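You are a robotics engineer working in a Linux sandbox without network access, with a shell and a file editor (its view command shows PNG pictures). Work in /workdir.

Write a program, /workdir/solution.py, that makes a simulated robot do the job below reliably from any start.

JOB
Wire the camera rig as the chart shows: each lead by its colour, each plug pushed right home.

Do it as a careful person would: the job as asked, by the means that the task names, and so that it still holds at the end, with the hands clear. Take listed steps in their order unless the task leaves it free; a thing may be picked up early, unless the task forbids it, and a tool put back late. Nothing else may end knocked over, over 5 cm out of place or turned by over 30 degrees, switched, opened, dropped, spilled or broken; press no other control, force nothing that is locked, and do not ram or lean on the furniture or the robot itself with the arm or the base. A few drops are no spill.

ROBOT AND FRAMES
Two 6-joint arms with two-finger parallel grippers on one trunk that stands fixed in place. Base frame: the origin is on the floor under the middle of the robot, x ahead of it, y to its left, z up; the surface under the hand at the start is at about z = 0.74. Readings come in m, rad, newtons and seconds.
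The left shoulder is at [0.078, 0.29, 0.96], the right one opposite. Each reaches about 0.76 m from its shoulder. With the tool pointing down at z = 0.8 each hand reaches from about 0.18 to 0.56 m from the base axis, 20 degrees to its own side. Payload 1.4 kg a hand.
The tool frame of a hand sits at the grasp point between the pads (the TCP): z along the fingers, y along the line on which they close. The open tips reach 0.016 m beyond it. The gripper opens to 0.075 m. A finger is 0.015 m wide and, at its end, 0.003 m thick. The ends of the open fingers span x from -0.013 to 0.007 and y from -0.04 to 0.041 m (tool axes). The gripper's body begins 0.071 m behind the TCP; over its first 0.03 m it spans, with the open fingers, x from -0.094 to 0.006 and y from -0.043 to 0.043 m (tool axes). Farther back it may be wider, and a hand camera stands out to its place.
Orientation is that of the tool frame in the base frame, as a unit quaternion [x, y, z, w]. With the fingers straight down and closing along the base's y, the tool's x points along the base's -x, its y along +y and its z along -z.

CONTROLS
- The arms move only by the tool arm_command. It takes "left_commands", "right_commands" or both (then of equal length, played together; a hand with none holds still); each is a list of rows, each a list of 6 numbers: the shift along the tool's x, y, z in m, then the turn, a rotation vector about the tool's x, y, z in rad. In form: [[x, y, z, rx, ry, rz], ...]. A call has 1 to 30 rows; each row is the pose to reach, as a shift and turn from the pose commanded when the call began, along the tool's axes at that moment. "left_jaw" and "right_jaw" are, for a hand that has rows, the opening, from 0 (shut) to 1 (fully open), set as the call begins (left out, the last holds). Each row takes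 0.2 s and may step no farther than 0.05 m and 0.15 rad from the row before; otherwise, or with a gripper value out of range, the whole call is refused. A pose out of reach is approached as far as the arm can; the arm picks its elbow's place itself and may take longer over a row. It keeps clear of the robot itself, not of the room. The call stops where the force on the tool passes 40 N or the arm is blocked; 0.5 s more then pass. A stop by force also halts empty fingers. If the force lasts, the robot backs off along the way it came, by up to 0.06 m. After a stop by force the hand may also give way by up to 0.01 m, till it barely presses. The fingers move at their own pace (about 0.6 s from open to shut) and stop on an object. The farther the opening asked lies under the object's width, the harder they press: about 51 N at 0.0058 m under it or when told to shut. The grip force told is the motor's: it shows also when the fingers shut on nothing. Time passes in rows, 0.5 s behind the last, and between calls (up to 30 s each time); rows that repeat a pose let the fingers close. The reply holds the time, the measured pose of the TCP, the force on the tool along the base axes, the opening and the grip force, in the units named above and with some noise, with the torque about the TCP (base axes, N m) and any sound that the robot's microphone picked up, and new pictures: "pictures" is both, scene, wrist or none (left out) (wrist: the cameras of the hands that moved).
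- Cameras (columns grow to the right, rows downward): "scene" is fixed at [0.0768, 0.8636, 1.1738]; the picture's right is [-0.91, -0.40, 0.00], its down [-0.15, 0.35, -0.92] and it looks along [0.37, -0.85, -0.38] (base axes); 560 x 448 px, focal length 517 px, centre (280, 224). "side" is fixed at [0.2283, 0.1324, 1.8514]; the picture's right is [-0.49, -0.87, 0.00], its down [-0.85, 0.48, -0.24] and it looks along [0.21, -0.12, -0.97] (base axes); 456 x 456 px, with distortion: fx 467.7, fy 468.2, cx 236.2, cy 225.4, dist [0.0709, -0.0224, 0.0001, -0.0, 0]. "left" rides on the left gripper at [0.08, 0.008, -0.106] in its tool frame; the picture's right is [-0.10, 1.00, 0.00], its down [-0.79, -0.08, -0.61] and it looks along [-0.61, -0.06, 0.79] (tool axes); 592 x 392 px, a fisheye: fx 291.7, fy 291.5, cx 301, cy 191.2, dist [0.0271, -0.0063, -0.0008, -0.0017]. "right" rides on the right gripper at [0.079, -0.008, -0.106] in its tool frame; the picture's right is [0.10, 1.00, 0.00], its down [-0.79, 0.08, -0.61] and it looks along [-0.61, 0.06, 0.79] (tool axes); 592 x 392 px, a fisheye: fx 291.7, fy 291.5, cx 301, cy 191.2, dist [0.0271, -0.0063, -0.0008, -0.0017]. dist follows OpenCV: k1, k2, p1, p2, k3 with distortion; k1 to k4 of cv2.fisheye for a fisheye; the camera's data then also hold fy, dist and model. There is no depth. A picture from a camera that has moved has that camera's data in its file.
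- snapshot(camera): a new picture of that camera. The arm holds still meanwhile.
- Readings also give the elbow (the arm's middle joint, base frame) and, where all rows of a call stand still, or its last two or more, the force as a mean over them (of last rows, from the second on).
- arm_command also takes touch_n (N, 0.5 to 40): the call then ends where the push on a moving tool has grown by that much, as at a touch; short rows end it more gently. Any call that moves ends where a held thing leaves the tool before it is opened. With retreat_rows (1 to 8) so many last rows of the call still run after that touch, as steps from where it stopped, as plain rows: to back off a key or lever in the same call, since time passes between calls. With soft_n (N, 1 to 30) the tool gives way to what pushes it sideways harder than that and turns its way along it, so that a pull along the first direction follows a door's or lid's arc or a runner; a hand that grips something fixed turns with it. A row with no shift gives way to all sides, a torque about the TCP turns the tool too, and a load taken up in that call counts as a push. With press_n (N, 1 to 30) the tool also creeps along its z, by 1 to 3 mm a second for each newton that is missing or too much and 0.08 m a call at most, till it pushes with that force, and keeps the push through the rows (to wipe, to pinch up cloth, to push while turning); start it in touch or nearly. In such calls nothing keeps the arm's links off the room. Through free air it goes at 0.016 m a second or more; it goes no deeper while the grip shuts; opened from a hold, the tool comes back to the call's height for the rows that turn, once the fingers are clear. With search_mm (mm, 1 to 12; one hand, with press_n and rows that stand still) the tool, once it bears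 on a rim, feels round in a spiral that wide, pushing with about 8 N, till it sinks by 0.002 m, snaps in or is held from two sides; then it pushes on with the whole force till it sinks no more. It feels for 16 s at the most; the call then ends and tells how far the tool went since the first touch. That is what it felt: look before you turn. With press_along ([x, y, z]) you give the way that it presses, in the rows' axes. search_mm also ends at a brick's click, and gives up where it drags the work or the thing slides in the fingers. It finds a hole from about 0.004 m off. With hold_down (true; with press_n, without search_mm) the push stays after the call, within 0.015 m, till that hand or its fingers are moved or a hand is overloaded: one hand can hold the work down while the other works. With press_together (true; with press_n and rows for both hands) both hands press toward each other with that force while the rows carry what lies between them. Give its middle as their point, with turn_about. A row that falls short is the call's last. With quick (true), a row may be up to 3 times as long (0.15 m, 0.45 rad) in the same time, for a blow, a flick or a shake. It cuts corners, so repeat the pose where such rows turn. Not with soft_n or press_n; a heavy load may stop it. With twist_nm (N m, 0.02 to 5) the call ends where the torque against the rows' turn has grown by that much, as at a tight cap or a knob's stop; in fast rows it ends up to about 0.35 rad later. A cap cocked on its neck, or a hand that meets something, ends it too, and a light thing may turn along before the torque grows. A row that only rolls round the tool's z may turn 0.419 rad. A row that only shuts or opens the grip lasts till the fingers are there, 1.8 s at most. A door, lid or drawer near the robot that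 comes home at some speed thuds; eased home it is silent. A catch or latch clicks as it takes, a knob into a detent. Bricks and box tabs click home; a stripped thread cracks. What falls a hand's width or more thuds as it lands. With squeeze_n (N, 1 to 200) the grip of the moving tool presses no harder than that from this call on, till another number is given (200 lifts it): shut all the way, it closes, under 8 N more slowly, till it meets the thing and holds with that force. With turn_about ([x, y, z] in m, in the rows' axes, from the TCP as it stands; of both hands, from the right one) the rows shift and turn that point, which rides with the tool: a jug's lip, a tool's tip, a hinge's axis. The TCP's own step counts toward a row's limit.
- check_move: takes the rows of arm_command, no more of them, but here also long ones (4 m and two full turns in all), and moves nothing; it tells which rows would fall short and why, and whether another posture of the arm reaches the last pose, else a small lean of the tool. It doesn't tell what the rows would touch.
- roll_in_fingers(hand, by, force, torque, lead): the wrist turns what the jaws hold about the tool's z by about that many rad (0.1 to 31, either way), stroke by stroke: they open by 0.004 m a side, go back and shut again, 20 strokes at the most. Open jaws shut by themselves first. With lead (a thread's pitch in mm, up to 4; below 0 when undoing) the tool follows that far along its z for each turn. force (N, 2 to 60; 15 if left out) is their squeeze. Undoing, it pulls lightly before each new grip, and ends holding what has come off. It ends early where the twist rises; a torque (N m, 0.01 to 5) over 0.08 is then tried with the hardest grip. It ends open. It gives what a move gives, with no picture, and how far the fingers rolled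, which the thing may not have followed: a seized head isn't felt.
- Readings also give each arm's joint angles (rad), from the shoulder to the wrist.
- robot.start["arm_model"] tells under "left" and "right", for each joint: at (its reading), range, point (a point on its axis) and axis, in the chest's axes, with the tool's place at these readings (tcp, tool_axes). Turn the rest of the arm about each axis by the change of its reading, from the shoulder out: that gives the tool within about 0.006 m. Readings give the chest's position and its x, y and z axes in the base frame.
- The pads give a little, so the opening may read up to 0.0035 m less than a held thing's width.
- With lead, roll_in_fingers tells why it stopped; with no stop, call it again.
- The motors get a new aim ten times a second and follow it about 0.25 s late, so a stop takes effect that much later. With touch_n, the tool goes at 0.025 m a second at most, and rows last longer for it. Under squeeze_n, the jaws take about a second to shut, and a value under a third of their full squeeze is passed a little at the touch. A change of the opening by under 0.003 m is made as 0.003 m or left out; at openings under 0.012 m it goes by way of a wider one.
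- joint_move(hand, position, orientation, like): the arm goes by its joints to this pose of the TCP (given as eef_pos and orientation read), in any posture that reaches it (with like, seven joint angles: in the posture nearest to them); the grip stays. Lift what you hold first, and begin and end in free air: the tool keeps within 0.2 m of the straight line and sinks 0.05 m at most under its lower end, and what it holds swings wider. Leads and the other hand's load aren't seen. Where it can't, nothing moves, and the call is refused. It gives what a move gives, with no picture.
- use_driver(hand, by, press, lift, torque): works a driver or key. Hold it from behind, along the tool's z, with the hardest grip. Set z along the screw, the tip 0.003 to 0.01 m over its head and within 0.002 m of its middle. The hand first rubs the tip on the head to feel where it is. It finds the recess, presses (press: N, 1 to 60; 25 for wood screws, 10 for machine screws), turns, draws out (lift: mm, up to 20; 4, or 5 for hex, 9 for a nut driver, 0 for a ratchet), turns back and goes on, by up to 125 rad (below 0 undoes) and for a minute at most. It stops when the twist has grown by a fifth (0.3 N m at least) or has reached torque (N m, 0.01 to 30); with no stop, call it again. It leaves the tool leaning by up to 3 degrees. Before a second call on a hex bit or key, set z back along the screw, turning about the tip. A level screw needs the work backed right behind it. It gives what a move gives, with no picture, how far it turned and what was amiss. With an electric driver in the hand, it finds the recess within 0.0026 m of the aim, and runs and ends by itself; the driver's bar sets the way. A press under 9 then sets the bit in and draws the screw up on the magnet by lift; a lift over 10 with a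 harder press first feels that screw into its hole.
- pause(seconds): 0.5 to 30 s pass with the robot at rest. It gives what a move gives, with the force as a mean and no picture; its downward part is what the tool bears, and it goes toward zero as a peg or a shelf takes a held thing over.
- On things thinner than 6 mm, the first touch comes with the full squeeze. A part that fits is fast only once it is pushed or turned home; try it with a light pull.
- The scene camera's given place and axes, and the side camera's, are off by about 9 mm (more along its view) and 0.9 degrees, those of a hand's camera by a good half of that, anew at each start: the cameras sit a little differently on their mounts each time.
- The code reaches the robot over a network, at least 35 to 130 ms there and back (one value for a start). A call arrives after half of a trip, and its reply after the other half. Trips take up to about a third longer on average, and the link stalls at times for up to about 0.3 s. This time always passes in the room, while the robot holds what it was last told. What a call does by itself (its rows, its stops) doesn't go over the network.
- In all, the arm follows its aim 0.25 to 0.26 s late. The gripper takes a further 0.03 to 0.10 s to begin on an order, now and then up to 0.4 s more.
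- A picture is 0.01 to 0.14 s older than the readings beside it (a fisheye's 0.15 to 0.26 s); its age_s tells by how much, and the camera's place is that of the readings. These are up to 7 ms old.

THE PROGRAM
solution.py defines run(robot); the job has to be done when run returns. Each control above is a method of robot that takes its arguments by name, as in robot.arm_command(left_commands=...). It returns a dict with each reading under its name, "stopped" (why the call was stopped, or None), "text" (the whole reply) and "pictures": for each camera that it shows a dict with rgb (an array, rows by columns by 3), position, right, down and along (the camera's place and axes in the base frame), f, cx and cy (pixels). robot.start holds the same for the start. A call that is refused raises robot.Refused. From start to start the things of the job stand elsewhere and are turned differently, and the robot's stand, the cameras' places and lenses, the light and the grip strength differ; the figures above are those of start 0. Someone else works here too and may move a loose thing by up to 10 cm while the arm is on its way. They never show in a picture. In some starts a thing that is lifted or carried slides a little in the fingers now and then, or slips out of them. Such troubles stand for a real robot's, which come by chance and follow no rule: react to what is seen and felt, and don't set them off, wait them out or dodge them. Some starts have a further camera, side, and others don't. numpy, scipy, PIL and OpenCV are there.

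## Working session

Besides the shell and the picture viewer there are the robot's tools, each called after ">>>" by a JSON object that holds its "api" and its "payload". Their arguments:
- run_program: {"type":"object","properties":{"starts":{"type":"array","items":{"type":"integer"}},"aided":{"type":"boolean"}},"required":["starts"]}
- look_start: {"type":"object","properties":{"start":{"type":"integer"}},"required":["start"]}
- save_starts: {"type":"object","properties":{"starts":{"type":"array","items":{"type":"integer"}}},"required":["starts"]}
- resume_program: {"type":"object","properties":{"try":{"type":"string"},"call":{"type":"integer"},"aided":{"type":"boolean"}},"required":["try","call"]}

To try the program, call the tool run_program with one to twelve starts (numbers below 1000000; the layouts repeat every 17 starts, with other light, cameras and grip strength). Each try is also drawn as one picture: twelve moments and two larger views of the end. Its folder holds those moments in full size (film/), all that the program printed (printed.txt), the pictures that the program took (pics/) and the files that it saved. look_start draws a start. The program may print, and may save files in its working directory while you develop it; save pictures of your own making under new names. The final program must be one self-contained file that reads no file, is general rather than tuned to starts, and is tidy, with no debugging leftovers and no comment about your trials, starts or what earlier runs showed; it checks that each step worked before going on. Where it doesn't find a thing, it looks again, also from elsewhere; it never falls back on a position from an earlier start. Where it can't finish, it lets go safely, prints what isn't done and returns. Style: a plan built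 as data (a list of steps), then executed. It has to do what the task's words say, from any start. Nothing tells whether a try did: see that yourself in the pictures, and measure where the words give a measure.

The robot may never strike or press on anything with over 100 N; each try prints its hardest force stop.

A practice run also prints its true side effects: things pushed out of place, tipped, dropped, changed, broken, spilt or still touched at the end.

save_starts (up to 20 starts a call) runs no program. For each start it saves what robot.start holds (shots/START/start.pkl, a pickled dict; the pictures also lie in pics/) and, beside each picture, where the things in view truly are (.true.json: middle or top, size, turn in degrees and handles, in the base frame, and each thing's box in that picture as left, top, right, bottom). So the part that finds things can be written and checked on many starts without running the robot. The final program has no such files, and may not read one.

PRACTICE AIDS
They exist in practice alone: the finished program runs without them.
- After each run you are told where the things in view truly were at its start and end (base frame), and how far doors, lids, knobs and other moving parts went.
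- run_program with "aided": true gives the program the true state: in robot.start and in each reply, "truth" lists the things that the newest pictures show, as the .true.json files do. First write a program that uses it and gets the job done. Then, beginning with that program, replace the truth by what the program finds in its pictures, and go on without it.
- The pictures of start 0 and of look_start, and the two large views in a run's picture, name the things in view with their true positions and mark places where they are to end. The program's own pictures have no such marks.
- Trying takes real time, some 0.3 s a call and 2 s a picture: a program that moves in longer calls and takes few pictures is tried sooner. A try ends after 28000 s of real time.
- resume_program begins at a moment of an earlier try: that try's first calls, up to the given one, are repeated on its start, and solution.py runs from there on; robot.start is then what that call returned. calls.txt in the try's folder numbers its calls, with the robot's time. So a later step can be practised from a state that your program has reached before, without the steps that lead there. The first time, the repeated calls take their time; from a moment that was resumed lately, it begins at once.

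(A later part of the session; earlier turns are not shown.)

>>> {"api": "run_program", "payload": {"starts": [0,1,2,3,4,5,6,7,8], "aided": true}}

```text
start 0: the program ran to its end; ended at 892 s after 424 calls; force stops 0; side effects: none; picture: runs/018_start0/film.png
truly, at the start (base frame, m): white lead middle [0.351, 0.457, 0.743]; white plug middle [0.471, 0.445, 0.747], turned -108.0 degrees; white plug middle [0.456, 0.397, 0.747], turned -108.0 degrees; red lead middle [0.331, 0.251, 0.743]; red plug middle [0.441, 0.293, 0.746], turned -80.0 degrees; red plug middle [0.45, 0.244, 0.746], turned -80.0 degrees; green lead middle [0.268, 0.178, 0.743]; green plug middle [0.388, 0.183, 0.746], turned -98.0 degrees; green plug middle [0.379, 0.135, 0.746], turned -101.0 degrees; yellow lead middle [0.364, 0.003, 0.744]; yellow plug middle [0.484, 0.027, 0.746], turned -90.0 degrees; yellow plug middle [0.481, -0.022, 0.746], turned -91.0 degrees; purple lead middle [0.342, -0.048, 0.744]; purple plug middle [0.461, -0.072, 0.746], turned -108.0 degrees; purple plug middle [0.441, -0.117, 0.746], turned -114.0 degrees; black lead middle [0.289, -0.21, 0.743]
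truly, at the end (base frame, m): white lead middle [0.392, 0.372, 0.753]; white plug middle [0.525, 0.385, 0.782], turned -90.0 degrees; white plug middle [0.462, 0.264, 0.747], turned -129.0 degrees; red lead middle [0.411, 0.183, 0.762]; red plug middle [0.523, 0.245, 0.781], turned -89.0 degrees; red plug middle [0.523, 0.121, 0.781], turned -91.0 degrees; green lead middle [0.416, 0.105, 0.763]; green plug middle [0.523, 0.195, 0.781], turned -90.0 degrees; green plug middle [0.523, 0.016, 0.781], turned -90.0 degrees; yellow lead middle [0.416, -0.01, 0.761]; yellow plug middle [0.525, 0.079, 0.781], turned -90.0 degrees; yellow plug middle [0.525, -0.098, 0.781], turned -89.0 degrees; purple lead middle [0.411, -0.084, 0.762]; purple plug middle [0.525, -0.026, 0.781], turned -90.0 degrees; purple plug middle [0.525, -0.143, 0.781], turned -90.0 degrees; black lead middle [0.408, -0.226, 0.761]
5 [-0.6  1.4 -0.6 -0.0  0.2  0.3] change [ 0.0 -0.7  0.1  0.1 -1.7 -1.0] [0.84, 0.74] 0.0159 plug [-10.6 297.5   1.7   0.3  -1.4  -1.1] [([0.525, 0.385, 0.782], -90.0, 88), ([0.512, 0.297, 0.783], -90.0, 81)]
insert: the plug has shifted in the fingers
[403] put down [-70.0 274.3 -34.8   0.0   0.0   0.0]
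[407] ===== white RECORDER/LAN [-70.0 274.3 -34.8   0.0   0.0   0.0] try 8
[408] note 13 [ 0.9  0.5 -0.3  0.1 -0.2 -0.2] wh(-62,257,-38 s0.92 c0.00 v0.00 t12)
[409] pick 4 [0.0 0.0 0.0 0.0 0.0 0.0] plug [-63.2 256.6 -35.3   0.2   0.0 -39.3] 0.93 off [-0.8 -0.7 22.5  0.1  0.4  1.1] [-0.8 -0.2  0.9]
[410] pick 0 [0.0 0.0 0.0 0.0 0.0 0.0] plug [-62.6 257.5 -35.6   0.2  -0.4 -39.3] 0.8 off [ 1.5 -1.3 -1.0  0.2  0.8 -0.0] [-1.8  0.4  5.3]
[410] pick 0 [0.0 0.0 0.0 0.0 0.0 0.0] plug [-60.9 255.9 -36.7  -0.2  -0.8 -39.3] 0.76 off [-0.1  0.2  0.3  0.8  1.0 -0.1] [-1.8  0.4  5.3]
[411] pick 0 [0.0 0.0 0.0 0.0 0.0 0.0] plug [-59.2 256.9 -36.5  -0.0  -0.3 -40.3] 0.68 off [-0.6 -0.3 -0.3  0.6  0.1  1.1] [-1.0  0.3  5.0]
[411] width 0.0162 50.7
[412] grip 11 [-0.3 -1.7  0.7 -0.1 -0.1 -0.2] change [  1.5  -1.1   3.0   0.1 -11.3  -0.8] [0.52, 0.77] 0.0162 plug [-18.7 295.4   1.1   0.2 -11.2  -1.3] [([0.525, 0.385, 0.782], -90.0, 89), ([0.503, 0.294, 0.78], -91.0, 90)]
carry: the plug has shifted in the fingers
[413] put down [-70.0 271.6 -34.8   0.0   0.0   0.0]
[418] seat NETWORK/LAN 16 [-0.2  0.0  0.2 -0.7  0.8  0.3] 0.99 1.0 [-0.2 -0.3]
[418] seat RECORDER/LAN 16 [ 3.5 -0.4  0.1  0.1  0.8  1.1] 0.18 0.0 [ 3.5 -7.8]
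[418] seat RECORDER/CAM A 16 [-0.7 -0.1  0.1  0.0 -0.3  0.2] 0.96 1.0 [-0.7 -0.7]
[419] seat RECORDER/CAM B 23 [ 0.3  0.1 -0.4  0.1  0.5  0.6] 1.0 1.0 [0.3 0.2]
[419] seat CAMERA A/DATA 23 [ 0.5  0.2 -0.4  0.8 -0.9 -0.7] 1.0 1.0 [0.5 0.4]
[419] seat CAMERA A/SYNC 23 [ 0.8 -0.2 -0.5 -0.2 -0.2 -0.1] 0.98 1.0 [1.0 0.8]
[419] seat CAMERA B/DATA 23 [ 0.2 -0.2 -0.1  0.2  0.1 -0.7] 1.0 1.0 [0.2 0.1]
[421] seat CAMERA B/SYNC 25 [ 0.8  0.0 -0.2 -0.0 -0.0  0.4] 0.93 1.0 [0.8 0.7]
[421] seat TRIGGER/SYNC A 25 [ 0.5 -0.1 -0.4 -0.1 -0.5  0.7] 0.99 1.0 [0.5 0.3]
[421] seat TRIGGER/SYNC B 25 [ 0.3  0.1 -0.4 -0.0  1.7 -0.3] 0.86 1.0 [0.3 0.1]
[421] seat TRIGGER/POWER 25 [ 0.4 -0.3 -0.4  0.1 -0.8 -0.4] 1.0 1.0 [0.4 0.2]
[422] seat SUPPLY/TRIGGER 8 [ 0.2  0.1 -0.6  0.2 -1.1  1.5] 0.99 1.0 [0.2 0.1]
[422] seat SUPPLY/LAMP 8 [ 0.5  0.1 -0.3  0.2  0.4 -1.0] 1.0 1.0 [0.5 0.4]
[422] seat LAMP/POWER 8 [ 0.6 -0.2 -0.5 -0.1  1.2 -0.4] 0.99 1.0 [0.6 0.4]
Not plugged in: RECORDER/LAN

start 1: the program ran to its end; ended at 1256 s after 587 calls; force stops 0; side effects: none; picture: runs/018_start1/film.png
truly, at the start (base frame, m): white lead middle [0.356, 0.372, 0.743]; white plug middle [0.467, 0.418, 0.747], turned -79.0 degrees; white plug middle [0.477, 0.369, 0.747], turned -79.0 degrees; red lead middle [0.296, 0.201, 0.743]; red plug middle [0.408, 0.24, 0.746], turned -83.0 degrees; red plug middle [0.414, 0.191, 0.746], turned -83.0 degrees; green lead middle [0.4, 0.06, 0.743]; green plug middle [0.485, 0.144, 0.746], turned -58.0 degrees; green plug middle [0.512, 0.101, 0.746], turned -58.0 degrees; yellow lead middle [0.381, 0.009, 0.746]; yellow plug middle [0.501, 0.019, 0.746], turned -98.0 degrees; yellow plug middle [0.494, -0.031, 0.746], turned -98.0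 degrees; purple lead middle [0.248, -0.063, 0.743]; purple plug middle [0.354, -0.004, 0.746], turned -73.0 degrees; purple plug middle [0.369, -0.052, 0.746], turned -73.0 degrees; black lead middle [0.398, -0.204, 0.743]
truly, at the end (base frame, m): white lead middle [0.333, 0.327, 0.743]; white plug middle [0.453, 0.382, 0.747], turned -74.0 degrees; white plug middle [0.447, 0.288, 0.747], turned -92.0 degrees; red lead middle [0.412, 0.189, 0.761]; red plug middle [0.523, 0.245, 0.781], turned -89.0 degrees; red plug middle [0.523, 0.121, 0.781], turned -91.0 degrees; green lead middle [0.416, 0.105, 0.762]; green plug middle [0.523, 0.195, 0.782], turned -90.0 degrees; green plug middle [0.523, 0.016, 0.781], turned -90.0 degrees; yellow lead middle [0.42, -0.027, 0.761]; yellow plug middle [0.525, 0.079, 0.781], turned -90.0 degrees; yellow plug middle [0.525, -0.098, 0.781], turned -90.0 degrees; purple lead middle [0.414, -0.068, 0.759]; purple plug middle [0.524, -0.026, 0.781], turned -90.0 degrees; purple plug middle [0.525, -0.143, 0.781], turned -90.0 degrees; black lead middle [0.409, -0.227, 0.763]
  17.3] 0.98 off [-3.3 -3.1 19.9 -0.7  1.1 -0.3] [-0.4  0.3  0.6]
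[571] pick 8 [ 0.1  0.2 -0.1 -0.0  0.0  0.1] plug [-73.4 390.6 -36.2  -0.2  -0.2  17.1] 0.78 off [-2.6 -2.3 -0.5 -0.3  0.8  0.4] [-3.1 -0.0  7.8]
[571] pick 8 [ 0.1  0.2 -0.1 -0.0  0.0  0.1] plug [-72.2 390.9 -36.9  -0.3  -0.3  17.2] 0.76 off [-3.8 -2.6  0.2 -0.2  0.9  0.4] [-3.1 -0.0  7.8]
[572] pick 8 [ 0.2 -0.3  0.1 -0.1 -0.0 -0.1] plug [-71.0 387.8 -35.4  -0.0   0.1   7.3] 0.29 off [-2.9 -5.2 -1.5 -0.7  0.4 10.1] [-3.4 -0.5  8.0]
pick: the plug is not under the hand
[574] ===== white RECORDER/LAN [-70.8 293.5 -34.8   0.0   0.0   1.2] try 8
[575] note 9 [ 0.4  0.9 -0.2  0.3 -0.0 -0.0] wh(-73,387,17 s0.82 c0.00 v0.00 t7) wh(-75,292,-0 s0.80 c0.03 v0.00 t6)
[576] pick 14 [ 0.6  0.0  0.2  0.0 -0.2 -0.1] plug [-78.5 292.1 -35.4  -0.0  -0.4  -0.8] 0.89 off [-0.8 -0.6 20.1  0.3  0.8  0.8] [-0.0  0.5  0.4]
[577] pick 11 [-0.1  0.1 -0.2  0.0  0.1  0.0] plug [-78.9 291.8 -35.7  -0.1  -0.1  -1.5] 0.72 off [-1.9 -1.1 -1.4  0.3  0.4  1.0] [-4.1  0.4  7.6]
[577] pick 11 [-0.1  0.1 -0.2  0.0  0.1  0.0] plug [-75.9 292.0 -37.7  -0.0   0.0  -0.7] 0.54 off [-4.9 -0.9  0.5  0.3  0.3  0.3] [-4.1  0.4  7.6]
[578] pick 9 [ 0.2 -0.2 -0.0 -0.1 -0.1 -0.1] plug [-76.5 291.3 -36.9  -0.0  -0.1   0.3] 0.34 off [-3.8 -0.8 -0.3 -0.0  0.4 -0.9] [-3.7  0.0  6.8]
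pick: the plug is not under the hand
[581] seat NETWORK/LAN 20 [ 3.2  0.9  0.4 -0.1  1.5 -1.6] 0.12 0.0 [ 3.2 -8.1]
[581] seat RECORDER/LAN 20 [ 3.4  0.3  0.0 -0.2  0.2 -0.0] 0.11 0.0 [ 3.4 -8.2]
[581] seat RECORDER/CAM A 20 [-0.2 -0.0  0.0 -0.0  0.1  0.9] 1.0 1.0 [-0.2 -0.3]
[582] seat RECORDER/CAM B 21 [ 0.2  0.2 -0.4 -0.2  2.5  0.6] 1.0 1.0 [0.2 0.2]
[582] seat CAMERA A/DATA 21 [ 0.3  0.1 -0.3  0.8 -1.2 -1.0] 1.0 1.0 [0.3 0.1]
[582] seat CAMERA A/SYNC 21 [ 1.1 -0.2 -0.5 -0.1 -0.4 -0.5] 0.98 1.0 [1.1 0.9]
[582] seat CAMERA B/DATA 21 [ 0.2 -0.2 -0.1  0.2 -0.6 -0.9] 0.98 1.0 [0.2 0.1]
[584] seat CAMERA B/SYNC 23 [-0.9 -0.0 -0.2  0.0 -1.7  0.8] 0.94 1.0 [-0.9 -1.0]
[584] seat TRIGGER/SYNC A 23 [ 0.5 -0.1 -0.4  0.2 -0.8  0.1] 1.0 1.0 [0.5 0.4]
[584] seat TRIGGER/SYNC B 23 [ 0.3 -0.3 -0.5 -0.1  1.1 -1.1] 0.85 1.0 [0.3 0.1]
[584] seat TRIGGER/POWER 23 [ 1.3 -0.4 -0.6  0.1  0.1 -0.5] 1.0 1.0 [1.3 1.2]
[585] seat SUPPLY/TRIGGER 9 [ 0.8  0.1 -0.6 -0.1 -0.3  0.3] 1.0 1.0 [0.8 0.7]
[585] seat SUPPLY/LAMP 9 [ 0.3 -0.1 -0.1 -0.2 -0.7  1.0] 1.0 1.0 [0.3 0.2]
[585] seat LAMP/POWER 9 [ 0.8 -0.3 -0.5 -0.2  1.1 -0.0] 0.99 1.0 [0.8 0.7]
Not plugged in: NETWORK/LAN, RECORDER/LAN

start 2: the program ran to its end; ended at 1169 s after 560 calls; force stops 1, the hardest at 40 N; side effects: none; picture: runs/018_start2/film.png
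truly, at the start (base frame, m): white lead middle [0.386, 0.411, 0.743]; white plug middle [0.499, 0.453, 0.747], turned -82.0 degrees; white plug middle [0.507, 0.403, 0.747], turned -82.0 degrees; red lead middle [0.385, 0.229, 0.743]; red plug middle [0.494, 0.276, 0.746], turned -79.0 degrees; red plug middle [0.504, 0.227, 0.746], turned -79.0 degrees; green lead middle [0.327, 0.121, 0.743]; green plug middle [0.437, 0.165, 0.746], turned -80.0 degrees; green plug middle [0.446, 0.116, 0.746], turned -80.0 degrees; yellow lead middle [0.298, -0.025, 0.743]; yellow plug middle [0.408, 0.028, 0.746], turned -76.0 degrees; yellow plug middle [0.419, -0.021, 0.746], turned -76.0 degrees; purple lead middle [0.295, -0.126, 0.744]; purple plug middle [0.394, -0.052, 0.746], turned -68.0 degrees; purple plug middle [0.421, -0.131, 0.747], turned -76.0 degrees; black lead middle [0.368, -0.185, 0.743]
truly, at the end (base frame, m): white lead middle [0.393, 0.367, 0.752]; white plug middle [0.525, 0.385, 0.781], turned -90.0 degrees; white plug middle [0.47, 0.263, 0.747], turned -127.0 degrees; red lead middle [0.421, 0.181, 0.763]; red plug middle [0.523, 0.121, 0.781], turned -91.0 degrees; red plug middle [0.523, 0.244, 0.781], turned -87.0 degrees; green lead middle [0.443, 0.114, 0.767]; green plug middle [0.522, 0.194, 0.779], turned -87.0 degrees; green plug middle [0.523, 0.017, 0.781], turned -91.0 degrees; yellow lead middle [0.416, -0.008, 0.761]; yellow plug middle [0.525, 0.079, 0.781], turned -90.0 degrees; yellow plug middle [0.525, -0.098, 0.781], turned -91.0 degrees; purple lead middle [0.413, -0.081, 0.761]; purple plug middle [0.525, -0.026, 0.781], turned -90.0 degrees; purple plug middle [0.525, -0.143, 0.781], turned -90.0 degrees; black lead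 middle [0.409, -0.225, 0.762]

insert: the plug does not go in
[538] put down [-65.0 274.5 -34.8   0.0   0.0   0.0]
[542] ===== white RECORDER/LAN [-65.0 274.5 -34.8   0.0   0.0   0.0] try 8
[543] note 14 [ 0.9  0.5 -0.2  0.1 -0.2  0.1] wh(-59,258,-37 s0.89 c0.03 v0.00 t11)
[544] pick 5 [0.0 0.0 0.0 0.0 0.0 0.0] plug [-60.6 258.0 -35.6   0.2   0.2 -37.9] 0.97 off [ 1.7 -2.1 21.3  0.1  0.3  0.9] [ 0.1 -0.2  0.5]
[545] pick 0 [0.0 0.0 0.0 0.0 0.0 0.0] plug [-60.2 258.7 -35.2   0.1  -0.5 -37.9] 0.94 off [ 0.8 -1.5 -1.0  0.2  0.5  0.2] [-1.2 -0.0  3.8]
[545] pick 0 [0.0 0.0 0.0 0.0 0.0 0.0] plug [-58.4 257.0 -36.3  -0.3  -1.2 -38.2] 0.89 off [-1.0  0.0  0.5  0.8  1.0  0.5] [-1.2 -0.0  3.8]
[546] pick 0 [0.0 0.0 0.0 0.0 0.0 0.0] plug [-57.3 257.3 -36.2  -0.1   0.0 -37.7] 0.66 off [-1.3  0.7 -0.3  0.1 -0.3  0.1] [-1.2  0.1  2.9]
[546] width 0.0161 54.0
[547] grip 11 [ 0.0 -1.0  0.7 -0.1 -0.1 -0.2] change [ 1.1 -2.0  2.6  0.2 -9.1 -1.7] [0.48, 0.78] 0.0161 plug [-17.6 293.7   2.7   0.1  -9.0  -2.0] [([0.525, 0.385, 0.781], -90.0, 90), ([0.505, 0.294, 0.782], -89.0, 90)]
[548] grip 14 [-0.6  1.1 -0.5 -0.1  0.2  0.2] change [ 0.1  0.2  0.1 -0.1 -0.9  0.2] [0.78, 0.78] 0.0161 plug [-10.0 297.2   2.2  -0.1  -0.6   0.4] [([0.525, 0.385, 0.781], -90.0, 90), ([0.512, 0.297, 0.784], -87.0, 81)]
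insert: the plug has shifted in the fingers
[549] put down [-65.0 272.2 -34.8   0.0   0.0   0.0]
[554] seat NETWORK/LAN 16 [-0.4 -0.3  0.2 -0.3 -0.8  0.1] 0.99 1.0 [-0.4 -0.5]
[554] seat RECORDER/LAN 16 [ 3.6  0.2  0.1 -0.1  0.0 -0.5] 0.18 0.0 [ 3.6 -7.8]
[554] seat RECORDER/CAM A 16 [-0.9 -0.2  0.3 -0.1  1.2  2.3] 0.97 1.0 [-0.9 -1.0]
[555] seat RECORDER/CAM B 21 [-0.6 -0.2 -0.5  0.1 -4.1  3.5] 1.0 1.0 [-0.6 -0.7]
[555] seat CAMERA A/DATA 21 [ 0.4  0.0 -0.3  0.4 -0.4 -0.7] 1.0 1.0 [0.4 0.3]
[555] seat CAMERA A/SYNC 21 [ 0.5 -0.1 -0.5 -0.1 -1.7 -0.4] 0.99 1.0 [0.5 0.4]
[555] seat CAMERA B/DATA 21 [ 0.1 -0.1 -0.3  0.1 -0.9 -1.8] 1.0 1.0 [0.1 0.0]
[557] seat CAMERA B/SYNC 23 [ 0.3  0.1 -0.3 -0.0 -1.4  1.0] 0.97 1.0 [0.3 0.2]
[557] seat TRIGGER/SYNC A 23 [ 0.4  0.0 -0.3  0.2  0.5 -1.1] 1.0 1.0 [0.4 0.4]
[557] seat TRIGGER/SYNC B 23 [ 0.3 -0.0 -0.6  0.1  2.0 -0.6] 0.82 1.0 [0.3 0.1]
[557] seat TRIGGER/POWER 23 [ 0.8 -0.4 -0.5 -0.2 -1.0 -0.7] 1.0 1.0 [0.8 0.7]
[558] seat SUPPLY/TRIGGER 12 [ 0.8  0.2 -0.6  0.3 -0.7  0.8] 1.0 1.0 [0.8 0.7]
[558] seat SUPPLY/LAMP 12 [ 0.5  0.1 -0.2  0.0  0.3  0.1] 1.0 1.0 [0.5 0.3]
[558] seat LAMP/POWER 12 [ 0.9 -0.2 -0.5 -0.0  0.4 -1.0] 1.0 1.0 [0.9 0.7]
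Not plugged in: RECORDER/LAN

start 3: the program ran to its end; ended at 604 s after 287 calls; force stops 0; side effects: none; picture: runs/018_start3/film.png
truly, at the start (base frame, m): white lead middle [0.296, 0.477, 0.743]; white plug middle [0.416, 0.478, 0.747], turned -102.0 degrees; white plug middle [0.406, 0.429, 0.747], turned -102.0 degrees; red lead middle [0.3, 0.362, 0.743]; red plug middle [0.422, 0.348, 0.746], turned -105.0 degrees; red plug middle [0.398, 0.301, 0.746], turned -105.0 degrees; green lead middle [0.322, 0.276, 0.743]; green plug middle [0.435, 0.237, 0.746], turned -113.0 degrees; green plug middle [0.409, 0.197, 0.746], turned -124.0 degrees; yellow lead middle [0.332, 0.142, 0.743]; yellow plug middle [0.453, 0.139, 0.746], turned -103.0 degrees; yellow plug middle [0.441, 0.091, 0.746], turned -103.0 degrees; purple lead middle [0.295, -0.014, 0.743]; purple plug middle [0.416, -0.023, 0.746], turned -106.0 degrees; purple plug middle [0.402, -0.071, 0.746], turned -106.0 degrees; black lead middle [0.391, -0.118, 0.743]
truly, at the end (base frame, m): white lead middle [0.41, 0.441, 0.761]; white plug middle [0.525, 0.485, 0.781], turned -91.0 degrees; white plug middle [0.525, 0.394, 0.781], turned -88.0 degrees; red lead middle [0.411, 0.282, 0.763]; red plug middle [0.522, 0.345, 0.782], turned -90.0 degrees; red plug middle [0.523, 0.221, 0.782], turned -90.0 degrees; green lead middle [0.416, 0.206, 0.763]; green plug middle [0.523, 0.295, 0.781], turned -90.0 degrees; green plug middle [0.523, 0.116, 0.781], turned -90.0 degrees; yellow lead middle [0.416, 0.09, 0.76]; yellow plug middle [0.525, 0.179, 0.781], turned -90.0 degrees; yellow plug middle [0.525, 0.002, 0.781], turned -90.0 degrees; purple lead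 middle [0.411, 0.016, 0.762]; purple plug middle [0.525, 0.074, 0.781], turned -90.0 degrees; purple plug middle [0.525, -0.044, 0.781], turned -89.0 degrees; black lead middle [0.409, -0.125, 0.761]
.5 -0.3 -0.9 -0.0  0.2  0.0] change [-0.1  0.1 -0.2 -0.0  0.3  0.2] [0.92, 0.92] 0.0114 plug [  -8.0 -386.3    0.0   -0.1    0.6    0.6] []
[271] peck aim [0.0 0.0] raw [ 0.5  0.3 -0.0] nose [0.0 0.2 0.2] [-3.1 -0.1 -1.1]
   [272] !! arm_command ['stopped in row 4 (right hand): the arm was blocked; the commanded pose is now the measured one']
[272] push 10 15 [-4.3  0.1 -0.4  0.1  1.3  0.3] nose [-12.3   0.7  -6.5] [-0.3  3.4  1.1] [-0.4 -0.2  0.7] [] [] stopped in row 4 (right hand): the arm was blocked; the commanded pose is now the measured one
[274] grip 6 [ 2.5 -0.2  0.8 -0.1 -0.7 -0.3] change [-0.0  0.2 -0.1  0.0  0.5  0.3] [0.92, 0.92] 0.0114 plug [  -8.0 -386.1    0.2    0.0    1.2    0.5] []
[274] peck aim [0.0 0.0] raw [0.5 0.5 0.0] nose [-0.0  0.5  0.3] [-3.4 -0.4 -1.3]
[275] push 10 14 [-0.9 -0.1 -0.3  0.0  0.3  0.0] nose [1.6 0.5 0.4] [-0.0  0.8  0.7] [-7.1 -0.5 -3.9] [] [] None
   [276] !! arm_command ['heard: snap', 'stopped in row 6 (right hand): the arm was blocked; the commanded pose is now the measured one']
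[276] push 28 7 [ 0.9 -0.0  0.1 -0.0 -0.3 -0.1] nose [7.1 0.1 1.7] [-0.1 -0.3  0.7] [ 0.7  0.4 -5.5] [] ['snap'] stopped in row 6 (right hand): the arm was blocked; the commanded pose is now the measured one
[280] seat LAMP/POWER 11 [-0.5  0.1 -0.1 -0.1 -0.5  0.6] 0.77 1.0 [ 0.1 -0.5]
[280] note 11 [ 0.3  0.8  0.2  0.1 -0.1  0.1] 
[281] seat LAMP/POWER 16 [ 0.0 -0.0 -0.3  0.0  1.2  0.2] 0.97 1.0 [0.1 0.0]
[281] seat SUPPLY/LAMP 16 [-0.2 -0.0 -0.1  0.0 -0.4  0.4] 1.0 1.0 [-0.2 -0.3]
[281] seat SUPPLY/TRIGGER 16 [ 0.6  0.2 -0.4  0.1  0.2  0.9] 1.0 1.0 [0.6 0.4]
[282] seat TRIGGER/POWER 31 [ 0.8 -0.3 -0.5 -0.2  0.5 -0.1] 0.99 1.0 [0.8 0.6]
[282] seat TRIGGER/SYNC B 31 [ 0.3 -0.4 -0.5 -0.0  2.6  0.1] 0.89 1.0 [0.4 0.3]
[282] seat TRIGGER/SYNC A 31 [ 0.2 -0.0 -0.4  0.1 -0.8  0.1] 1.0 1.0 [0.2 0.1]
[282] seat CAMERA B/SYNC 31 [ 0.4 -0.0 -0.3 -0.0  0.4  0.6] 0.87 1.0 [0.5 0.4]
[284] seat CAMERA B/DATA 18 [ 0.3 -0.1 -0.2 -0.0 -0.9 -0.4] 1.0 1.0 [0.3 0.2]
[284] seat CAMERA A/SYNC 18 [ 0.8 -0.2 -0.5 -0.2 -1.2 -0.1] 1.0 1.0 [0.8 0.7]
[284] seat CAMERA A/DATA 18 [ 0.6  0.3 -0.5  1.2 -0.7 -0.1] 1.0 1.0 [0.6 0.5]
[284] seat RECORDER/CAM B 18 [-0.2  0.0 -0.3 -0.1  1.5  0.6] 1.0 1.0 [-0.2 -0.3]
[285] seat RECORDER/CAM A 15 [-1.1 -0.0  0.3  0.4  1.5 -0.6] 0.98 1.0 [-1.1 -1.2]
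[285] seat RECORDER/LAN 15 [-0.8 -0.2  0.1  0.1 -0.1  1.8] 0.78 1.0 [-0.8 -1.9]
[285] seat NETWORK/LAN 15 [-0.4  0.1  0.1 -0.0 -0.0 -1.1] 0.99 1.0 [-0.4 -0.5]
All plugs are in.

start 4: the program ran to its end; ended at 1801 s after 828 calls; force stops 1, the hardest at 40 N; side effects: none; picture: runs/018_start4/film.png
truly, at the start (base frame, m): white lead middle [0.302, 0.376, 0.743]; white plug middle [0.422, 0.372, 0.747], turned -103.0 degrees; white plug middle [0.411, 0.324, 0.747], turned -105.0 degrees; red lead middle [0.355, 0.296, 0.743]; red plug middle [0.472, 0.271, 0.746], turned -115.0 degrees; red plug middle [0.451, 0.226, 0.746], turned -115.0 degrees; green lead middle [0.384, 0.157, 0.743]; green plug middle [0.503, 0.152, 0.746], turned -105.0 degrees; green plug middle [0.49, 0.103, 0.746], turned -105.0 degrees; yellow lead middle [0.377, -0.041, 0.743]; yellow plug middle [0.474, 0.031, 0.746], turned -65.0 degrees; yellow plug middle [0.496, -0.014, 0.746], turned -66.0 degrees; purple lead middle [0.308, -0.127, 0.745]; purple plug middle [0.428, -0.135, 0.746], turned 88.0 degrees; purple plug middle [0.409, -0.177, 0.747], turned 57.0 degrees; black lead middle [0.279, -0.226, 0.743]
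truly, at the end (base frame, m): white lead middle [0.304, 0.325, 0.743]; white plug middle [0.406, 0.416, 0.747], turned -56.0 degrees; white plug middle [0.423, 0.285, 0.747], turned -90.0 degrees; red lead middle [0.392, 0.257, 0.753]; red plug middle [0.521, 0.245, 0.78], turned -91.0 degrees; red plug middle [0.473, 0.189, 0.746], turned -107.0 degrees; green lead middle [0.333, 0.16, 0.743]; green plug middle [0.462, 0.156, 0.746], turned -100.0 degrees; green plug middle [0.431, 0.125, 0.746], turned -87.0 degrees; yellow lead middle [0.416, -0.01, 0.76]; yellow plug middle [0.524, 0.079, 0.781], turned -91.0 degrees; yellow plug middle [0.525, -0.098, 0.781], turned -90.0 degrees; purple lead middle [0.404, -0.124, 0.755]; purple plug middle [0.525, -0.143, 0.781], turned 90.0 degrees; purple plug middle [0.454, -0.224, 0.749], turned 40.0 degrees; black lead middle [0.412, -0.209, 0.759]
1.1  0.5  0.9] [0.2 0.2 1.1]
[810] pick 8 [-1.1  0.2 -0.1 -0.0  0.2 -0.0] plug [-27.4 166.3 -34.2  -0.0  -0.2 -13.1] 0.82 off [ 1.5  1.3 -0.9  0.9  0.9  0.9] [-1.3  0.3  6.7]
[810] pick 8 [-1.1  0.2 -0.1 -0.0  0.2 -0.0] plug [-25.6 165.9 -35.1  -0.0  -0.5 -13.0] 0.79 off [-0.2  1.8  0.3  1.0  1.2  0.9] [-1.3  0.3  6.7]
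[811] width 0.0023 53.5
[811] put down [-70.0 209.6 -35.8   0.0   0.0   0.0]
[816] note 23 [ 1.1 -3.6  0.8  0.6 -0.7 -0.2] wh(-101,285,1 s0.73 c0.00 v0.00 t3) wh(-121,420,36 s0.86 c0.00 v0.00 t5) re(-50,186,-17 s0.86 c0.09 v0.00 t13) gr(-61,155,-11 s0.84 c0.00 v0.00 t11) gr(-92,129,2 s0.82 c0.00 v0.00 t7)
[817] note 15 [-0.4  2.3  0.6 -1.0  0.3  0.3] re(-50,185,-17 s0.89 c0.07 v0.00 t9) gr(-61,154,-10 s0.81 c0.00 v0.00 t9) gr(-91,128,3 s0.84 c0.00 v0.00 t8)
[817] ===== search purple
[818] note 3 [0.0 0.0 0.0 0.0 0.0 0.0] wh(-111,274,0 s0.67 c0.01 v0.02 t14) wh(-133,399,38 s0.82 c0.00 v0.00 t14) re(-58,180,-15 s0.80 c0.13 v0.00 t14)
[819] note 0 [0.0 0.0 0.0 0.0 0.0 0.0] re(-56,172,-13 s0.77 c0.00 v0.00 t14) gr(-66,142,-8 s0.82 c0.00 v0.00 t14) gr(-95,116,5 s0.69 c0.00 v0.00 t14) pu(-62,-257,-48 s0.77 c0.00 v0.00 t3)
[820] seat NETWORK/LAN 22 [ 3.3 -0.1  0.1 -0.1 -0.3  0.5] 0.14 0.0 [ 3.3 -7.1]
[820] seat RECORDER/LAN 22 [ 3.4  0.0  0.1 -0.0  0.3  0.3] 0.17 0.0 [ 3.4 -7.3]
[820] seat RECORDER/CAM A 22 [-2.4  0.1 -0.2 -0.3 -1.2 -1.2] 0.95 1.0 [-2.3 -2.4]
[821] seat RECORDER/CAM B 0 [ 0.0  0.0  0.0  0.0 -0.0 -0.0] 0.0 0.0 [ 0.0 -6.0]
[821] seat CAMERA A/DATA 0 [0.0 0.0 0.0 0.0 0.0 0.0] 0.0 0.0 [ 0.0 -6.0]
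[821] seat CAMERA A/SYNC 0 [-6.0 -1.0  0.1  0.0  1.7  2.0] 0.09 0.64 [-0.2 -6.0]
[821] seat CAMERA B/DATA 0 [0.0 0.0 0.0 0.0 0.0 0.0] 0.0 0.0 [ 0.0 -6.0]
[822] seat CAMERA A/SYNC 0 [0.0 0.0 0.0 0.0 0.0 0.0] 0.0 0.26 [ 0.0 -6.0]
[823] seat CAMERA A/SYNC 29 [-0.4 -0.0 -0.5  0.2 -1.7 -1.1] 0.99 1.0 [-0.4 -0.5]
[825] seat CAMERA B/SYNC 34 [0.0 0.0 0.0 0.0 0.0 0.0] 0.0 0.0 [ 0.0 -6.0]
[825] seat TRIGGER/SYNC A 34 [ 0.7  0.1 -0.4  0.2 -0.7 -0.3] 0.99 1.0 [0.7 0.5]
[825] seat TRIGGER/SYNC B 34 [ 0.4 -0.1 -0.4  0.0  0.2 -0.7] 0.97 1.0 [0.4 0.2]
[825] seat TRIGGER/POWER 34 [ 0.0 -0.1 -0.4  0.0 -1.8 -1.4] 1.0 1.0 [ 0.0 -0.1]
[826] seat SUPPLY/TRIGGER 10 [ 0.4 -0.0 -0.4  0.0 -2.6  2.0] 1.0 1.0 [0.4 0.3]
[826] seat SUPPLY/LAMP 10 [ 0.3  0.1 -0.1  0.0  1.3 -0.5] 1.0 1.0 [0.3 0.2]
[826] seat LAMP/POWER 10 [ 0.7 -0.1 -0.4 -0.0  0.6 -0.2] 0.97 1.0 [0.7 0.6]
Not plugged in: NETWORK/LAN, RECORDER/LAN, CAMERA A/DATA, RECORDER/CAM B, CAMERA B/DATA, CAMERA B/SYNC

start 5: the program ran to its end; ended at 1485 s after 693 calls; force stops 0; side effects: none; picture: runs/018_start5/film.png
truly, at the start (base frame, m): white lead middle [0.332, 0.391, 0.743]; white plug middle [0.446, 0.351, 0.747], turned -121.0 degrees; white plug middle [0.42, 0.308, 0.747], turned -121.0 degrees; red lead middle [0.382, 0.144, 0.745]; red plug middle [0.459, 0.237, 0.746], turned -52.0 degrees; red plug middle [0.487, 0.195, 0.746], turned -52.0 degrees; green lead middle [0.358, 0.105, 0.743]; green plug middle [0.479, 0.1, 0.746], turned -101.0 degrees; green plug middle [0.465, 0.068, 0.746], turned -93.0 degrees; yellow lead middle [0.305, -0.049, 0.743]; yellow plug middle [0.411, 0.011, 0.746], turned -72.0 degrees; yellow plug middle [0.426, -0.037, 0.746], turned -72.0 degrees;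 purple lead middle [0.394, -0.079, 0.743]; purple plug middle [0.511, -0.036, 0.746], turned -95.0 degrees; purple plug middle [0.507, -0.086, 0.746], turned -95.0 degrees; black lead middle [0.313, -0.25, 0.743]
truly, at the end (base frame, m): white lead middle [0.392, 0.368, 0.752]; white plug middle [0.522, 0.385, 0.781], turned -90.0 degrees; white plug middle [0.472, 0.268, 0.747], turned -124.0 degrees; red lead middle [0.411, 0.18, 0.761]; red plug middle [0.522, 0.244, 0.78], turned -88.0 degrees; red plug middle [0.523, 0.121, 0.781], turned -90.0 degrees; green lead middle [0.416, 0.112, 0.761]; green plug middle [0.522, 0.196, 0.78], turned -94.0 degrees; green plug middle [0.523, 0.016, 0.781], turned -91.0 degrees; yellow lead middle [0.417, -0.012, 0.762]; yellow plug middle [0.525, 0.079, 0.781], turned -90.0 degrees; yellow plug middle [0.525, -0.098, 0.781], turned -90.0 degrees; purple lead middle [0.413, -0.101, 0.761]; purple plug middle [0.525, -0.026, 0.781], turned -89.0 degrees; purple plug middle [0.525, -0.143, 0.781], turned -90.0 degrees; black lead middle [0.409, -0.224, 0.762]
[ 1.4 -0.8 -6.2] [([0.525, 0.385, 0.781], -90.0, 90)] [] stopped in row 6 (left hand): the arm was blocked; the commanded pose is now the measured one
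   [679] !! arm_command ['stopped in row 5 (left hand): the arm was blocked; the commanded pose is now the measured one']
[679] push 32 8 [ 0.9  0.4 -0.2  0.2 -0.2  0.1] nose [9.0 1.8 1.3] [ 0.6 -0.4  0.1] [ 0.8  0.2 -5.7] [([0.522, 0.385, 0.782], -90.0, 89)] [] stopped in row 5 (left hand): the arm was blocked; the commanded pose is now the measured one
[683] seat RECORDER/CAM B 24 [-1.2  0.3 -0.2  0.4 -1.4 -2.0] 1.0 1.0 [-1.2 -1.3]
[683] seat CAMERA A/DATA 24 [ 0.7  0.1 -0.5  0.5 -0.3 -0.2] 1.0 1.0 [0.7 0.6]
[683] seat CAMERA A/SYNC 24 [ 0.9 -0.1 -0.5 -0.2 -0.3 -0.7] 0.97 1.0 [0.9 0.8]
[683] seat CAMERA B/DATA 24 [ 0.2  0.1 -0.2  0.2 -0.0 -1.1] 1.0 1.0 [0.2 0.1]
[685] seat CAMERA B/SYNC 22 [ 0.8  0.3 -0.4  0.0 -1.0  1.0] 1.0 1.0 [0.8 0.7]
[685] seat TRIGGER/SYNC A 22 [ 0.8  0.1 -0.5  0.2 -0.7 -0.2] 1.0 1.0 [0.8 0.6]
[685] seat TRIGGER/SYNC B 22 [ 0.6  0.0 -0.5  0.0  1.1 -0.6] 0.98 1.0 [0.7 0.6]
[685] seat TRIGGER/POWER 22 [ 1.1 -0.3 -0.6 -0.1 -1.0 -0.6] 1.0 1.0 [1.1 1.0]
[686] seat SUPPLY/TRIGGER 10 [ 1.2  0.3 -0.6  0.3 -0.0  0.2] 1.0 1.0 [1.2 1.1]
[686] seat SUPPLY/LAMP 10 [ 0.4  0.1 -0.3  0.0  0.9  0.0] 1.0 1.0 [0.4 0.4]
[686] seat LAMP/POWER 10 [ 0.6  0.1 -0.6 -0.1 -1.7 -3.4] 1.0 1.0 [0.6 0.5]
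[687] seat LAMP/POWER 16 [ 0.5  0.0 -0.6 -0.1 -1.6 -3.4] 1.0 1.0 [0.5 0.4]
[687] seat SUPPLY/LAMP 16 [ 0.4  0.1 -0.3 -0.0  0.9 -0.0] 1.0 1.0 [0.4 0.3]
[687] seat SUPPLY/TRIGGER 16 [ 1.2  0.4 -0.6  0.2 -0.1  0.1] 1.0 1.0 [1.2 1.1]
[688] seat TRIGGER/POWER 24 [ 1.2 -0.3 -0.6 -0.0 -1.1 -0.6] 1.0 1.0 [1.2 1.1]
[688] seat TRIGGER/SYNC B 24 [ 0.7 -0.1 -0.7  0.0  1.3 -0.8] 0.99 1.0 [0.7 0.5]
[688] seat TRIGGER/SYNC A 24 [ 0.7  0.0 -0.6  0.2 -0.2 -0.2] 1.0 1.0 [0.7 0.6]
[688] seat CAMERA B/SYNC 24 [ 0.8  0.2 -0.4  0.0 -0.9  1.0] 0.98 1.0 [0.8 0.7]
[690] seat CAMERA B/DATA 21 [ 0.2  0.1 -0.1  0.3 -0.3 -1.0] 1.0 1.0 [0.2 0.1]
[690] seat CAMERA A/SYNC 21 [ 0.9 -0.1 -0.4 -0.2 -0.1 -0.7] 0.99 1.0 [1.0 0.9]
[690] seat CAMERA A/DATA 21 [ 0.6  0.1 -0.5  1.0 -0.0 -0.1] 1.0 1.0 [0.6 0.5]
[690] seat RECORDER/CAM B 21 [-1.1  0.3 -0.2  0.2 -1.4 -2.0] 1.0 1.0 [-1.1 -1.2]
[691] seat RECORDER/CAM A 16 [-1.3 -0.1  0.3  0.1 -1.0  1.3] 1.0 1.0 [-1.3 -1.4]
[691] seat RECORDER/LAN 16 [ 3.8 -0.4  0.1 -0.3  0.3  0.9] 0.18 0.0 [ 3.8 -8.7]
[691] seat NETWORK/LAN 16 [-2.6 -0.2  0.1 -0.4 -0.2  0.3] 0.99 1.0 [-2.6 -2.7]
Not plugged in: RECORDER/LAN

start 6: the program ran to its end; ended at 958 s after 450 calls; force stops 0; side effects: none; picture: runs/018_start6/film.png
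truly, at the start (base frame, m): white lead middle [0.382, 0.366, 0.743]; white plug middle [0.503, 0.366, 0.747], turned -102.0 degrees; white plug middle [0.492, 0.317, 0.747], turned -102.0 degrees; red lead middle [0.363, 0.26, 0.743]; red plug middle [0.482, 0.25, 0.746], turned -107.0 degrees; red plug middle [0.467, 0.202, 0.746], turned -107.0 degrees; green lead middle [0.337, 0.05, 0.743]; green plug middle [0.431, 0.123, 0.746], turned -66.0 degrees; green plug middle [0.452, 0.078, 0.746], turned -65.0 degrees; yellow lead middle [0.279, 0.023, 0.746]; yellow plug middle [0.397, 0.013, 0.747], turned -106.0 degrees; yellow plug middle [0.385, -0.042, 0.746], turned -114.0 degrees; purple lead middle [0.382, -0.143, 0.747]; purple plug middle [0.472, -0.075, 0.747], turned 133.0 degrees; purple plug middle [0.497, -0.112, 0.746], turned 102.0 degrees; black lead middle [0.392, -0.214, 0.744]
truly, at the end (base frame, m): white lead middle [0.41, 0.341, 0.762]; white plug middle [0.525, 0.385, 0.781], turned -90.0 degrees; white plug middle [0.525, 0.295, 0.782], turned -90.0 degrees; red lead middle [0.411, 0.183, 0.764]; red plug middle [0.523, 0.244, 0.782], turned -89.0 degrees; red plug middle [0.523, 0.121, 0.781], turned -92.0 degrees; green lead middle [0.433, 0.104, 0.768]; green plug middle [0.522, 0.017, 0.781], turned -93.0 degrees; green plug middle [0.523, 0.194, 0.781], turned -89.0 degrees; yellow lead middle [0.422, 0.014, 0.763]; yellow plug middle [0.525, 0.079, 0.781], turned -90.0 degrees; yellow plug middle [0.525, -0.098, 0.781], turned -91.0 degrees; purple lead middle [0.424, -0.103, 0.767]; purple plug middle [0.525, -0.027, 0.781], turned 91.0 degrees; purple plug middle [0.525, -0.143, 0.781], turned 90.0 degrees; black lead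 middle [0.419, -0.193, 0.762]
 nose [-0.0 -3.1  2.2] [-3.4 -0.5  0.5]
[436] grip 21 [-0.2 -0.1 -0.7 -0.0  0.0 -0.1] change [-0.0 -0.1 -0.0 -0.1  0.1 -0.1] [1.0, 1.0] 0.0158 plug [ -7.9 192.8   1.6  -1.0   0.2  -0.9] [([0.522, 0.017, 0.782], -93.0, 89), ([0.514, 0.191, 0.784], -91.0, 88)]
[436] peck aim [0.0 0.0] raw [ 0.1 -3.8  1.6] nose [-0.0 -3.8  1.7] [-4.5 -0.6  0.1]
[437] grip 16 [-0.0  0.1 -0.0  0.0 -0.0  0.0] change [ 0.0  0.0  0.0 -0.0  0.0  0.1] [0.98, 0.98] 0.0158 plug [ -7.4 196.1   1.6  -0.4   0.1  -0.3] [([0.522, 0.017, 0.781], -93.0, 89), ([0.515, 0.194, 0.784], -90.0, 88)]
[437] peck aim [0.0 1.2] raw [ 0.6 -0.5  1.6] nose [-0.0 -0.4  1.9] [-3.2 -0.1 -0.9]
[438] push 10 25 [-2.0  0.4 -0.4  0.2  0.5 -0.1] nose [ 1.6 -0.2  0.5] [-0.4 -0.3 -0.5] [-9.0 -0.1 -3.2] [([0.522, 0.017, 0.781], -93.0, 89), ([0.516, 0.195, 0.782], -91.0, 88)] [] None
   [439] !! arm_command ['heard: snap', 'stopped in row 6 (left hand): the arm was blocked; the commanded pose is now the measured one']
[439] push 28 15 [ 1.3  0.1 -0.1 -0.1 -0.3  0.1] nose [ 8.1 -0.0  0.9] [-0.9 -1.9 -0.3] [-1.1  0.8 -3.9] [([0.522, 0.017, 0.781], -93.0, 89), ([0.523, 0.195, 0.781], -90.0, 89)] ['snap'] stopped in row 6 (left hand): the arm was blocked; the commanded pose is now the measured one
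[443] seat RECORDER/CAM B 14 [ 1.0 -0.2 -0.5 -0.9 -1.0  1.2] 1.0 1.0 [1.0 0.8]
[443] note 14 [ 0.6 -0.4 -0.0  0.0 -0.2  0.1] 
[444] seat NETWORK/LAN 13 [ 0.0  0.1 -0.1 -0.0 -1.0  0.4] 0.98 1.0 [ 0.0 -0.1]
[444] seat RECORDER/LAN 13 [ 0.2 -0.2 -0.1  0.1  0.3 -0.3] 0.7 1.0 [ 0.2 -0.4]
[444] seat RECORDER/CAM A 13 [-0.4  0.2  0.2  0.2  1.8  0.7] 0.97 1.0 [-0.4 -0.4]
[445] seat RECORDER/CAM B 20 [ 0.3 -0.1 -0.3 -0.3 -0.2  1.7] 1.0 1.0 [0.3 0.3]
[445] seat CAMERA A/DATA 20 [ 0.6  0.4 -0.6  1.5 -1.6 -1.8] 1.0 1.0 [0.6 0.5]
[445] seat CAMERA A/SYNC 20 [ 1.1 -0.1 -0.5 -0.2 -1.1 -0.3] 0.98 1.0 [1.1 0.9]
[445] seat CAMERA B/DATA 20 [ 0.0  0.3 -0.1  0.4 -0.6 -2.8] 1.0 1.0 [ 0.0 -0.0]
[447] seat CAMERA B/SYNC 20 [ 0.6 -0.2 -0.3 -0.1 -1.1  0.9] 0.95 1.0 [0.6 0.5]
[447] seat TRIGGER/SYNC A 20 [ 0.5  0.0 -0.5 -0.0 -0.3 -0.6] 1.0 1.0 [0.5 0.4]
[447] seat TRIGGER/SYNC B 20 [ 0.4 -0.1 -0.5  0.1  0.9 -1.0] 0.93 1.0 [0.4 0.2]
[447] seat TRIGGER/POWER 20 [ 0.9 -0.3 -0.4 -0.1 -0.2 -0.3] 1.0 1.0 [0.9 0.8]
[448] seat SUPPLY/TRIGGER 11 [ 1.0  0.1 -0.5  0.1 -0.5  0.9] 1.0 1.0 [1.0 0.8]
[448] seat SUPPLY/LAMP 11 [ 0.2 -0.0 -0.3 -0.1  0.1  0.1] 1.0 1.0 [0.2 0.0]
[448] seat LAMP/POWER 11 [ 1.0 -0.2 -0.5 -0.2  0.2 -0.8] 1.0 1.0 [1.0 0.9]
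All plugs are in.

start 7: the program ran to its end; ended at 689 s after 326 calls; force stops 0; side effects: none; picture: runs/018_start7/film.png
truly, at the start (base frame, m): white lead middle [0.373, 0.436, 0.743]; white plug middle [0.492, 0.458, 0.747], turned -91.0 degrees; white plug middle [0.49, 0.408, 0.747], turned -91.0 degrees; red lead middle [0.328, 0.264, 0.743]; red plug middle [0.447, 0.263, 0.746], turned -103.0 degrees; red plug middle [0.435, 0.214, 0.746], turned -103.0 degrees; green lead middle [0.306, 0.144, 0.743]; green plug middle [0.425, 0.147, 0.746], turned -101.0 degrees; green plug middle [0.416, 0.098, 0.746], turned -101.0 degrees; yellow lead middle [0.267, -0.03, 0.743]; yellow plug middle [0.366, 0.039, 0.746], turned -67.0 degrees; yellow plug middle [0.386, -0.007, 0.746], turned -67.0 degrees; purple lead middle [0.293, -0.13, 0.743]; purple plug middle [0.4, -0.074, 0.746], turned -74.0 degrees; purple plug middle [0.414, -0.123, 0.746], turned -74.0 degrees; black lead middle [0.345, -0.228, 0.743]
truly, at the end (base frame, m): white lead middle [0.394, 0.367, 0.752]; white plug middle [0.524, 0.385, 0.781], turned -91.0 degrees; white plug middle [0.47, 0.26, 0.747], turned -130.0 degrees; red lead middle [0.41, 0.184, 0.762]; red plug middle [0.522, 0.244, 0.78], turned -89.0 degrees; red plug middle [0.522, 0.122, 0.782], turned -93.0 degrees; green lead middle [0.416, 0.105, 0.762]; green plug middle [0.523, 0.195, 0.781], turned -90.0 degrees; green plug middle [0.523, 0.016, 0.781], turned -90.0 degrees; yellow lead middle [0.416, -0.011, 0.762]; yellow plug middle [0.525, 0.079, 0.781], turned -90.0 degrees; yellow plug middle [0.525, -0.098, 0.781], turned -90.0 degrees; purple lead middle [0.411, -0.086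, 0.761]; purple plug middle [0.525, -0.026, 0.781], turned -89.0 degrees; purple plug middle [0.525, -0.143, 0.781], turned -90.0 degrees; black lead middle [0.409, -0.228, 0.763]
: the plug has shifted in the fingers
[304] put down [-65.0 276.4 -34.8   0.0   0.0   0.0]
[308] ===== white RECORDER/LAN [-65.0 276.4 -34.8   0.0   0.0   0.0] try 8
[309] note 13 [ 0.8 -0.2  0.0  0.1 -0.2 -0.1] wh(-56,262,-35 s0.83 c0.02 v0.00 t12)
[310] pick 5 [0.0 0.0 0.0 0.0 0.0 0.0] plug [-56.9 263.0 -34.1   0.3  -0.1 -35.3] 0.93 off [ 2.1 -1.4 20.8 -0.3  0.3  0.6] [0.0 0.0 0.3]
[311] pick 0 [0.0 0.0 0.0 0.0 0.0 0.0] plug [-57.1 263.0 -35.0   0.3  -0.0 -35.7] 0.92 off [ 0.7 -0.4 -1.4 -0.3  0.4  0.6] [-1.3  0.2  4.8]
[311] pick 0 [0.0 0.0 0.0 0.0 0.0 0.0] plug [-55.0 261.4 -36.3   0.1  -1.0 -35.4] 0.86 off [-1.2  1.3  0.3  0.1  1.2  0.3] [-1.3  0.2  4.8]
[312] pick 4 [0.0 0.0 0.0 0.0 0.0 0.0] plug [-53.7 262.4 -36.0  -0.4  -0.9 -35.4] 0.88 off [-0.8  0.5  0.1  0.7  0.5  0.2] [-0.1  0.2  2.7]
[312] width 0.016 50.2
[313] grip 11 [ 0.3 -1.5  0.4 -0.0 -0.1 -0.3] change [ 1.5 -0.6  3.1 -0.0 -9.3 -0.0] [0.56, 0.66] 0.016 plug [-17.9 295.6   0.6  -0.2  -9.2  -0.7] [([0.524, 0.385, 0.781], -91.0, 91), ([0.505, 0.295, 0.779], -90.0, 90)]
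[314] grip 14 [-0.8  1.3 -0.4 -0.0  0.2  0.4] change [ 0.0 -0.4  0.1  0.1 -2.0 -0.5] [0.74, 0.69] 0.016 plug [-10.3 297.4   1.6  -0.1  -1.9  -0.3] [([0.524, 0.385, 0.781], -91.0, 91), ([0.512, 0.297, 0.783], -89.0, 81)]
insert: the plug has shifted in the fingers
[315] put down [-65.0 271.1 -34.8   0.0   0.0   0.0]
[320] seat NETWORK/LAN 14 [-0.9  0.0  0.0 -0.2 -0.6 -0.4] 0.99 1.0 [-0.9 -0.9]
[320] seat RECORDER/LAN 14 [ 3.4 -0.3  0.1 -0.2  0.3  0.8] 0.14 0.0 [ 3.4 -7.6]
[320] seat RECORDER/CAM A 14 [-1.1  0.1  0.3  0.2 -0.3  0.5] 0.96 1.0 [-1.1 -1.2]
[321] seat RECORDER/CAM B 23 [ 0.2  0.0 -0.2  0.0  0.4  0.5] 0.99 1.0 [0.2 0.2]
[321] seat CAMERA A/DATA 23 [-0.6  0.4 -0.3  0.7  0.4 -2.4] 1.0 1.0 [-0.6 -0.8]
[321] seat CAMERA A/SYNC 23 [ 1.0 -0.1 -0.4 -0.0 -0.2 -0.7] 0.97 1.0 [1.0 0.8]
[321] seat CAMERA B/DATA 23 [ 0.3 -0.0 -0.2  0.0 -0.4 -0.5] 0.98 1.0 [0.3 0.2]
[323] seat CAMERA B/SYNC 23 [ 0.5 -0.1 -0.2 -0.0 -0.8  1.1] 0.91 1.0 [0.5 0.4]
[323] seat TRIGGER/SYNC A 23 [ 1.0 -0.1 -0.4 -0.0 -1.0  0.1] 0.99 1.0 [1.0 0.9]
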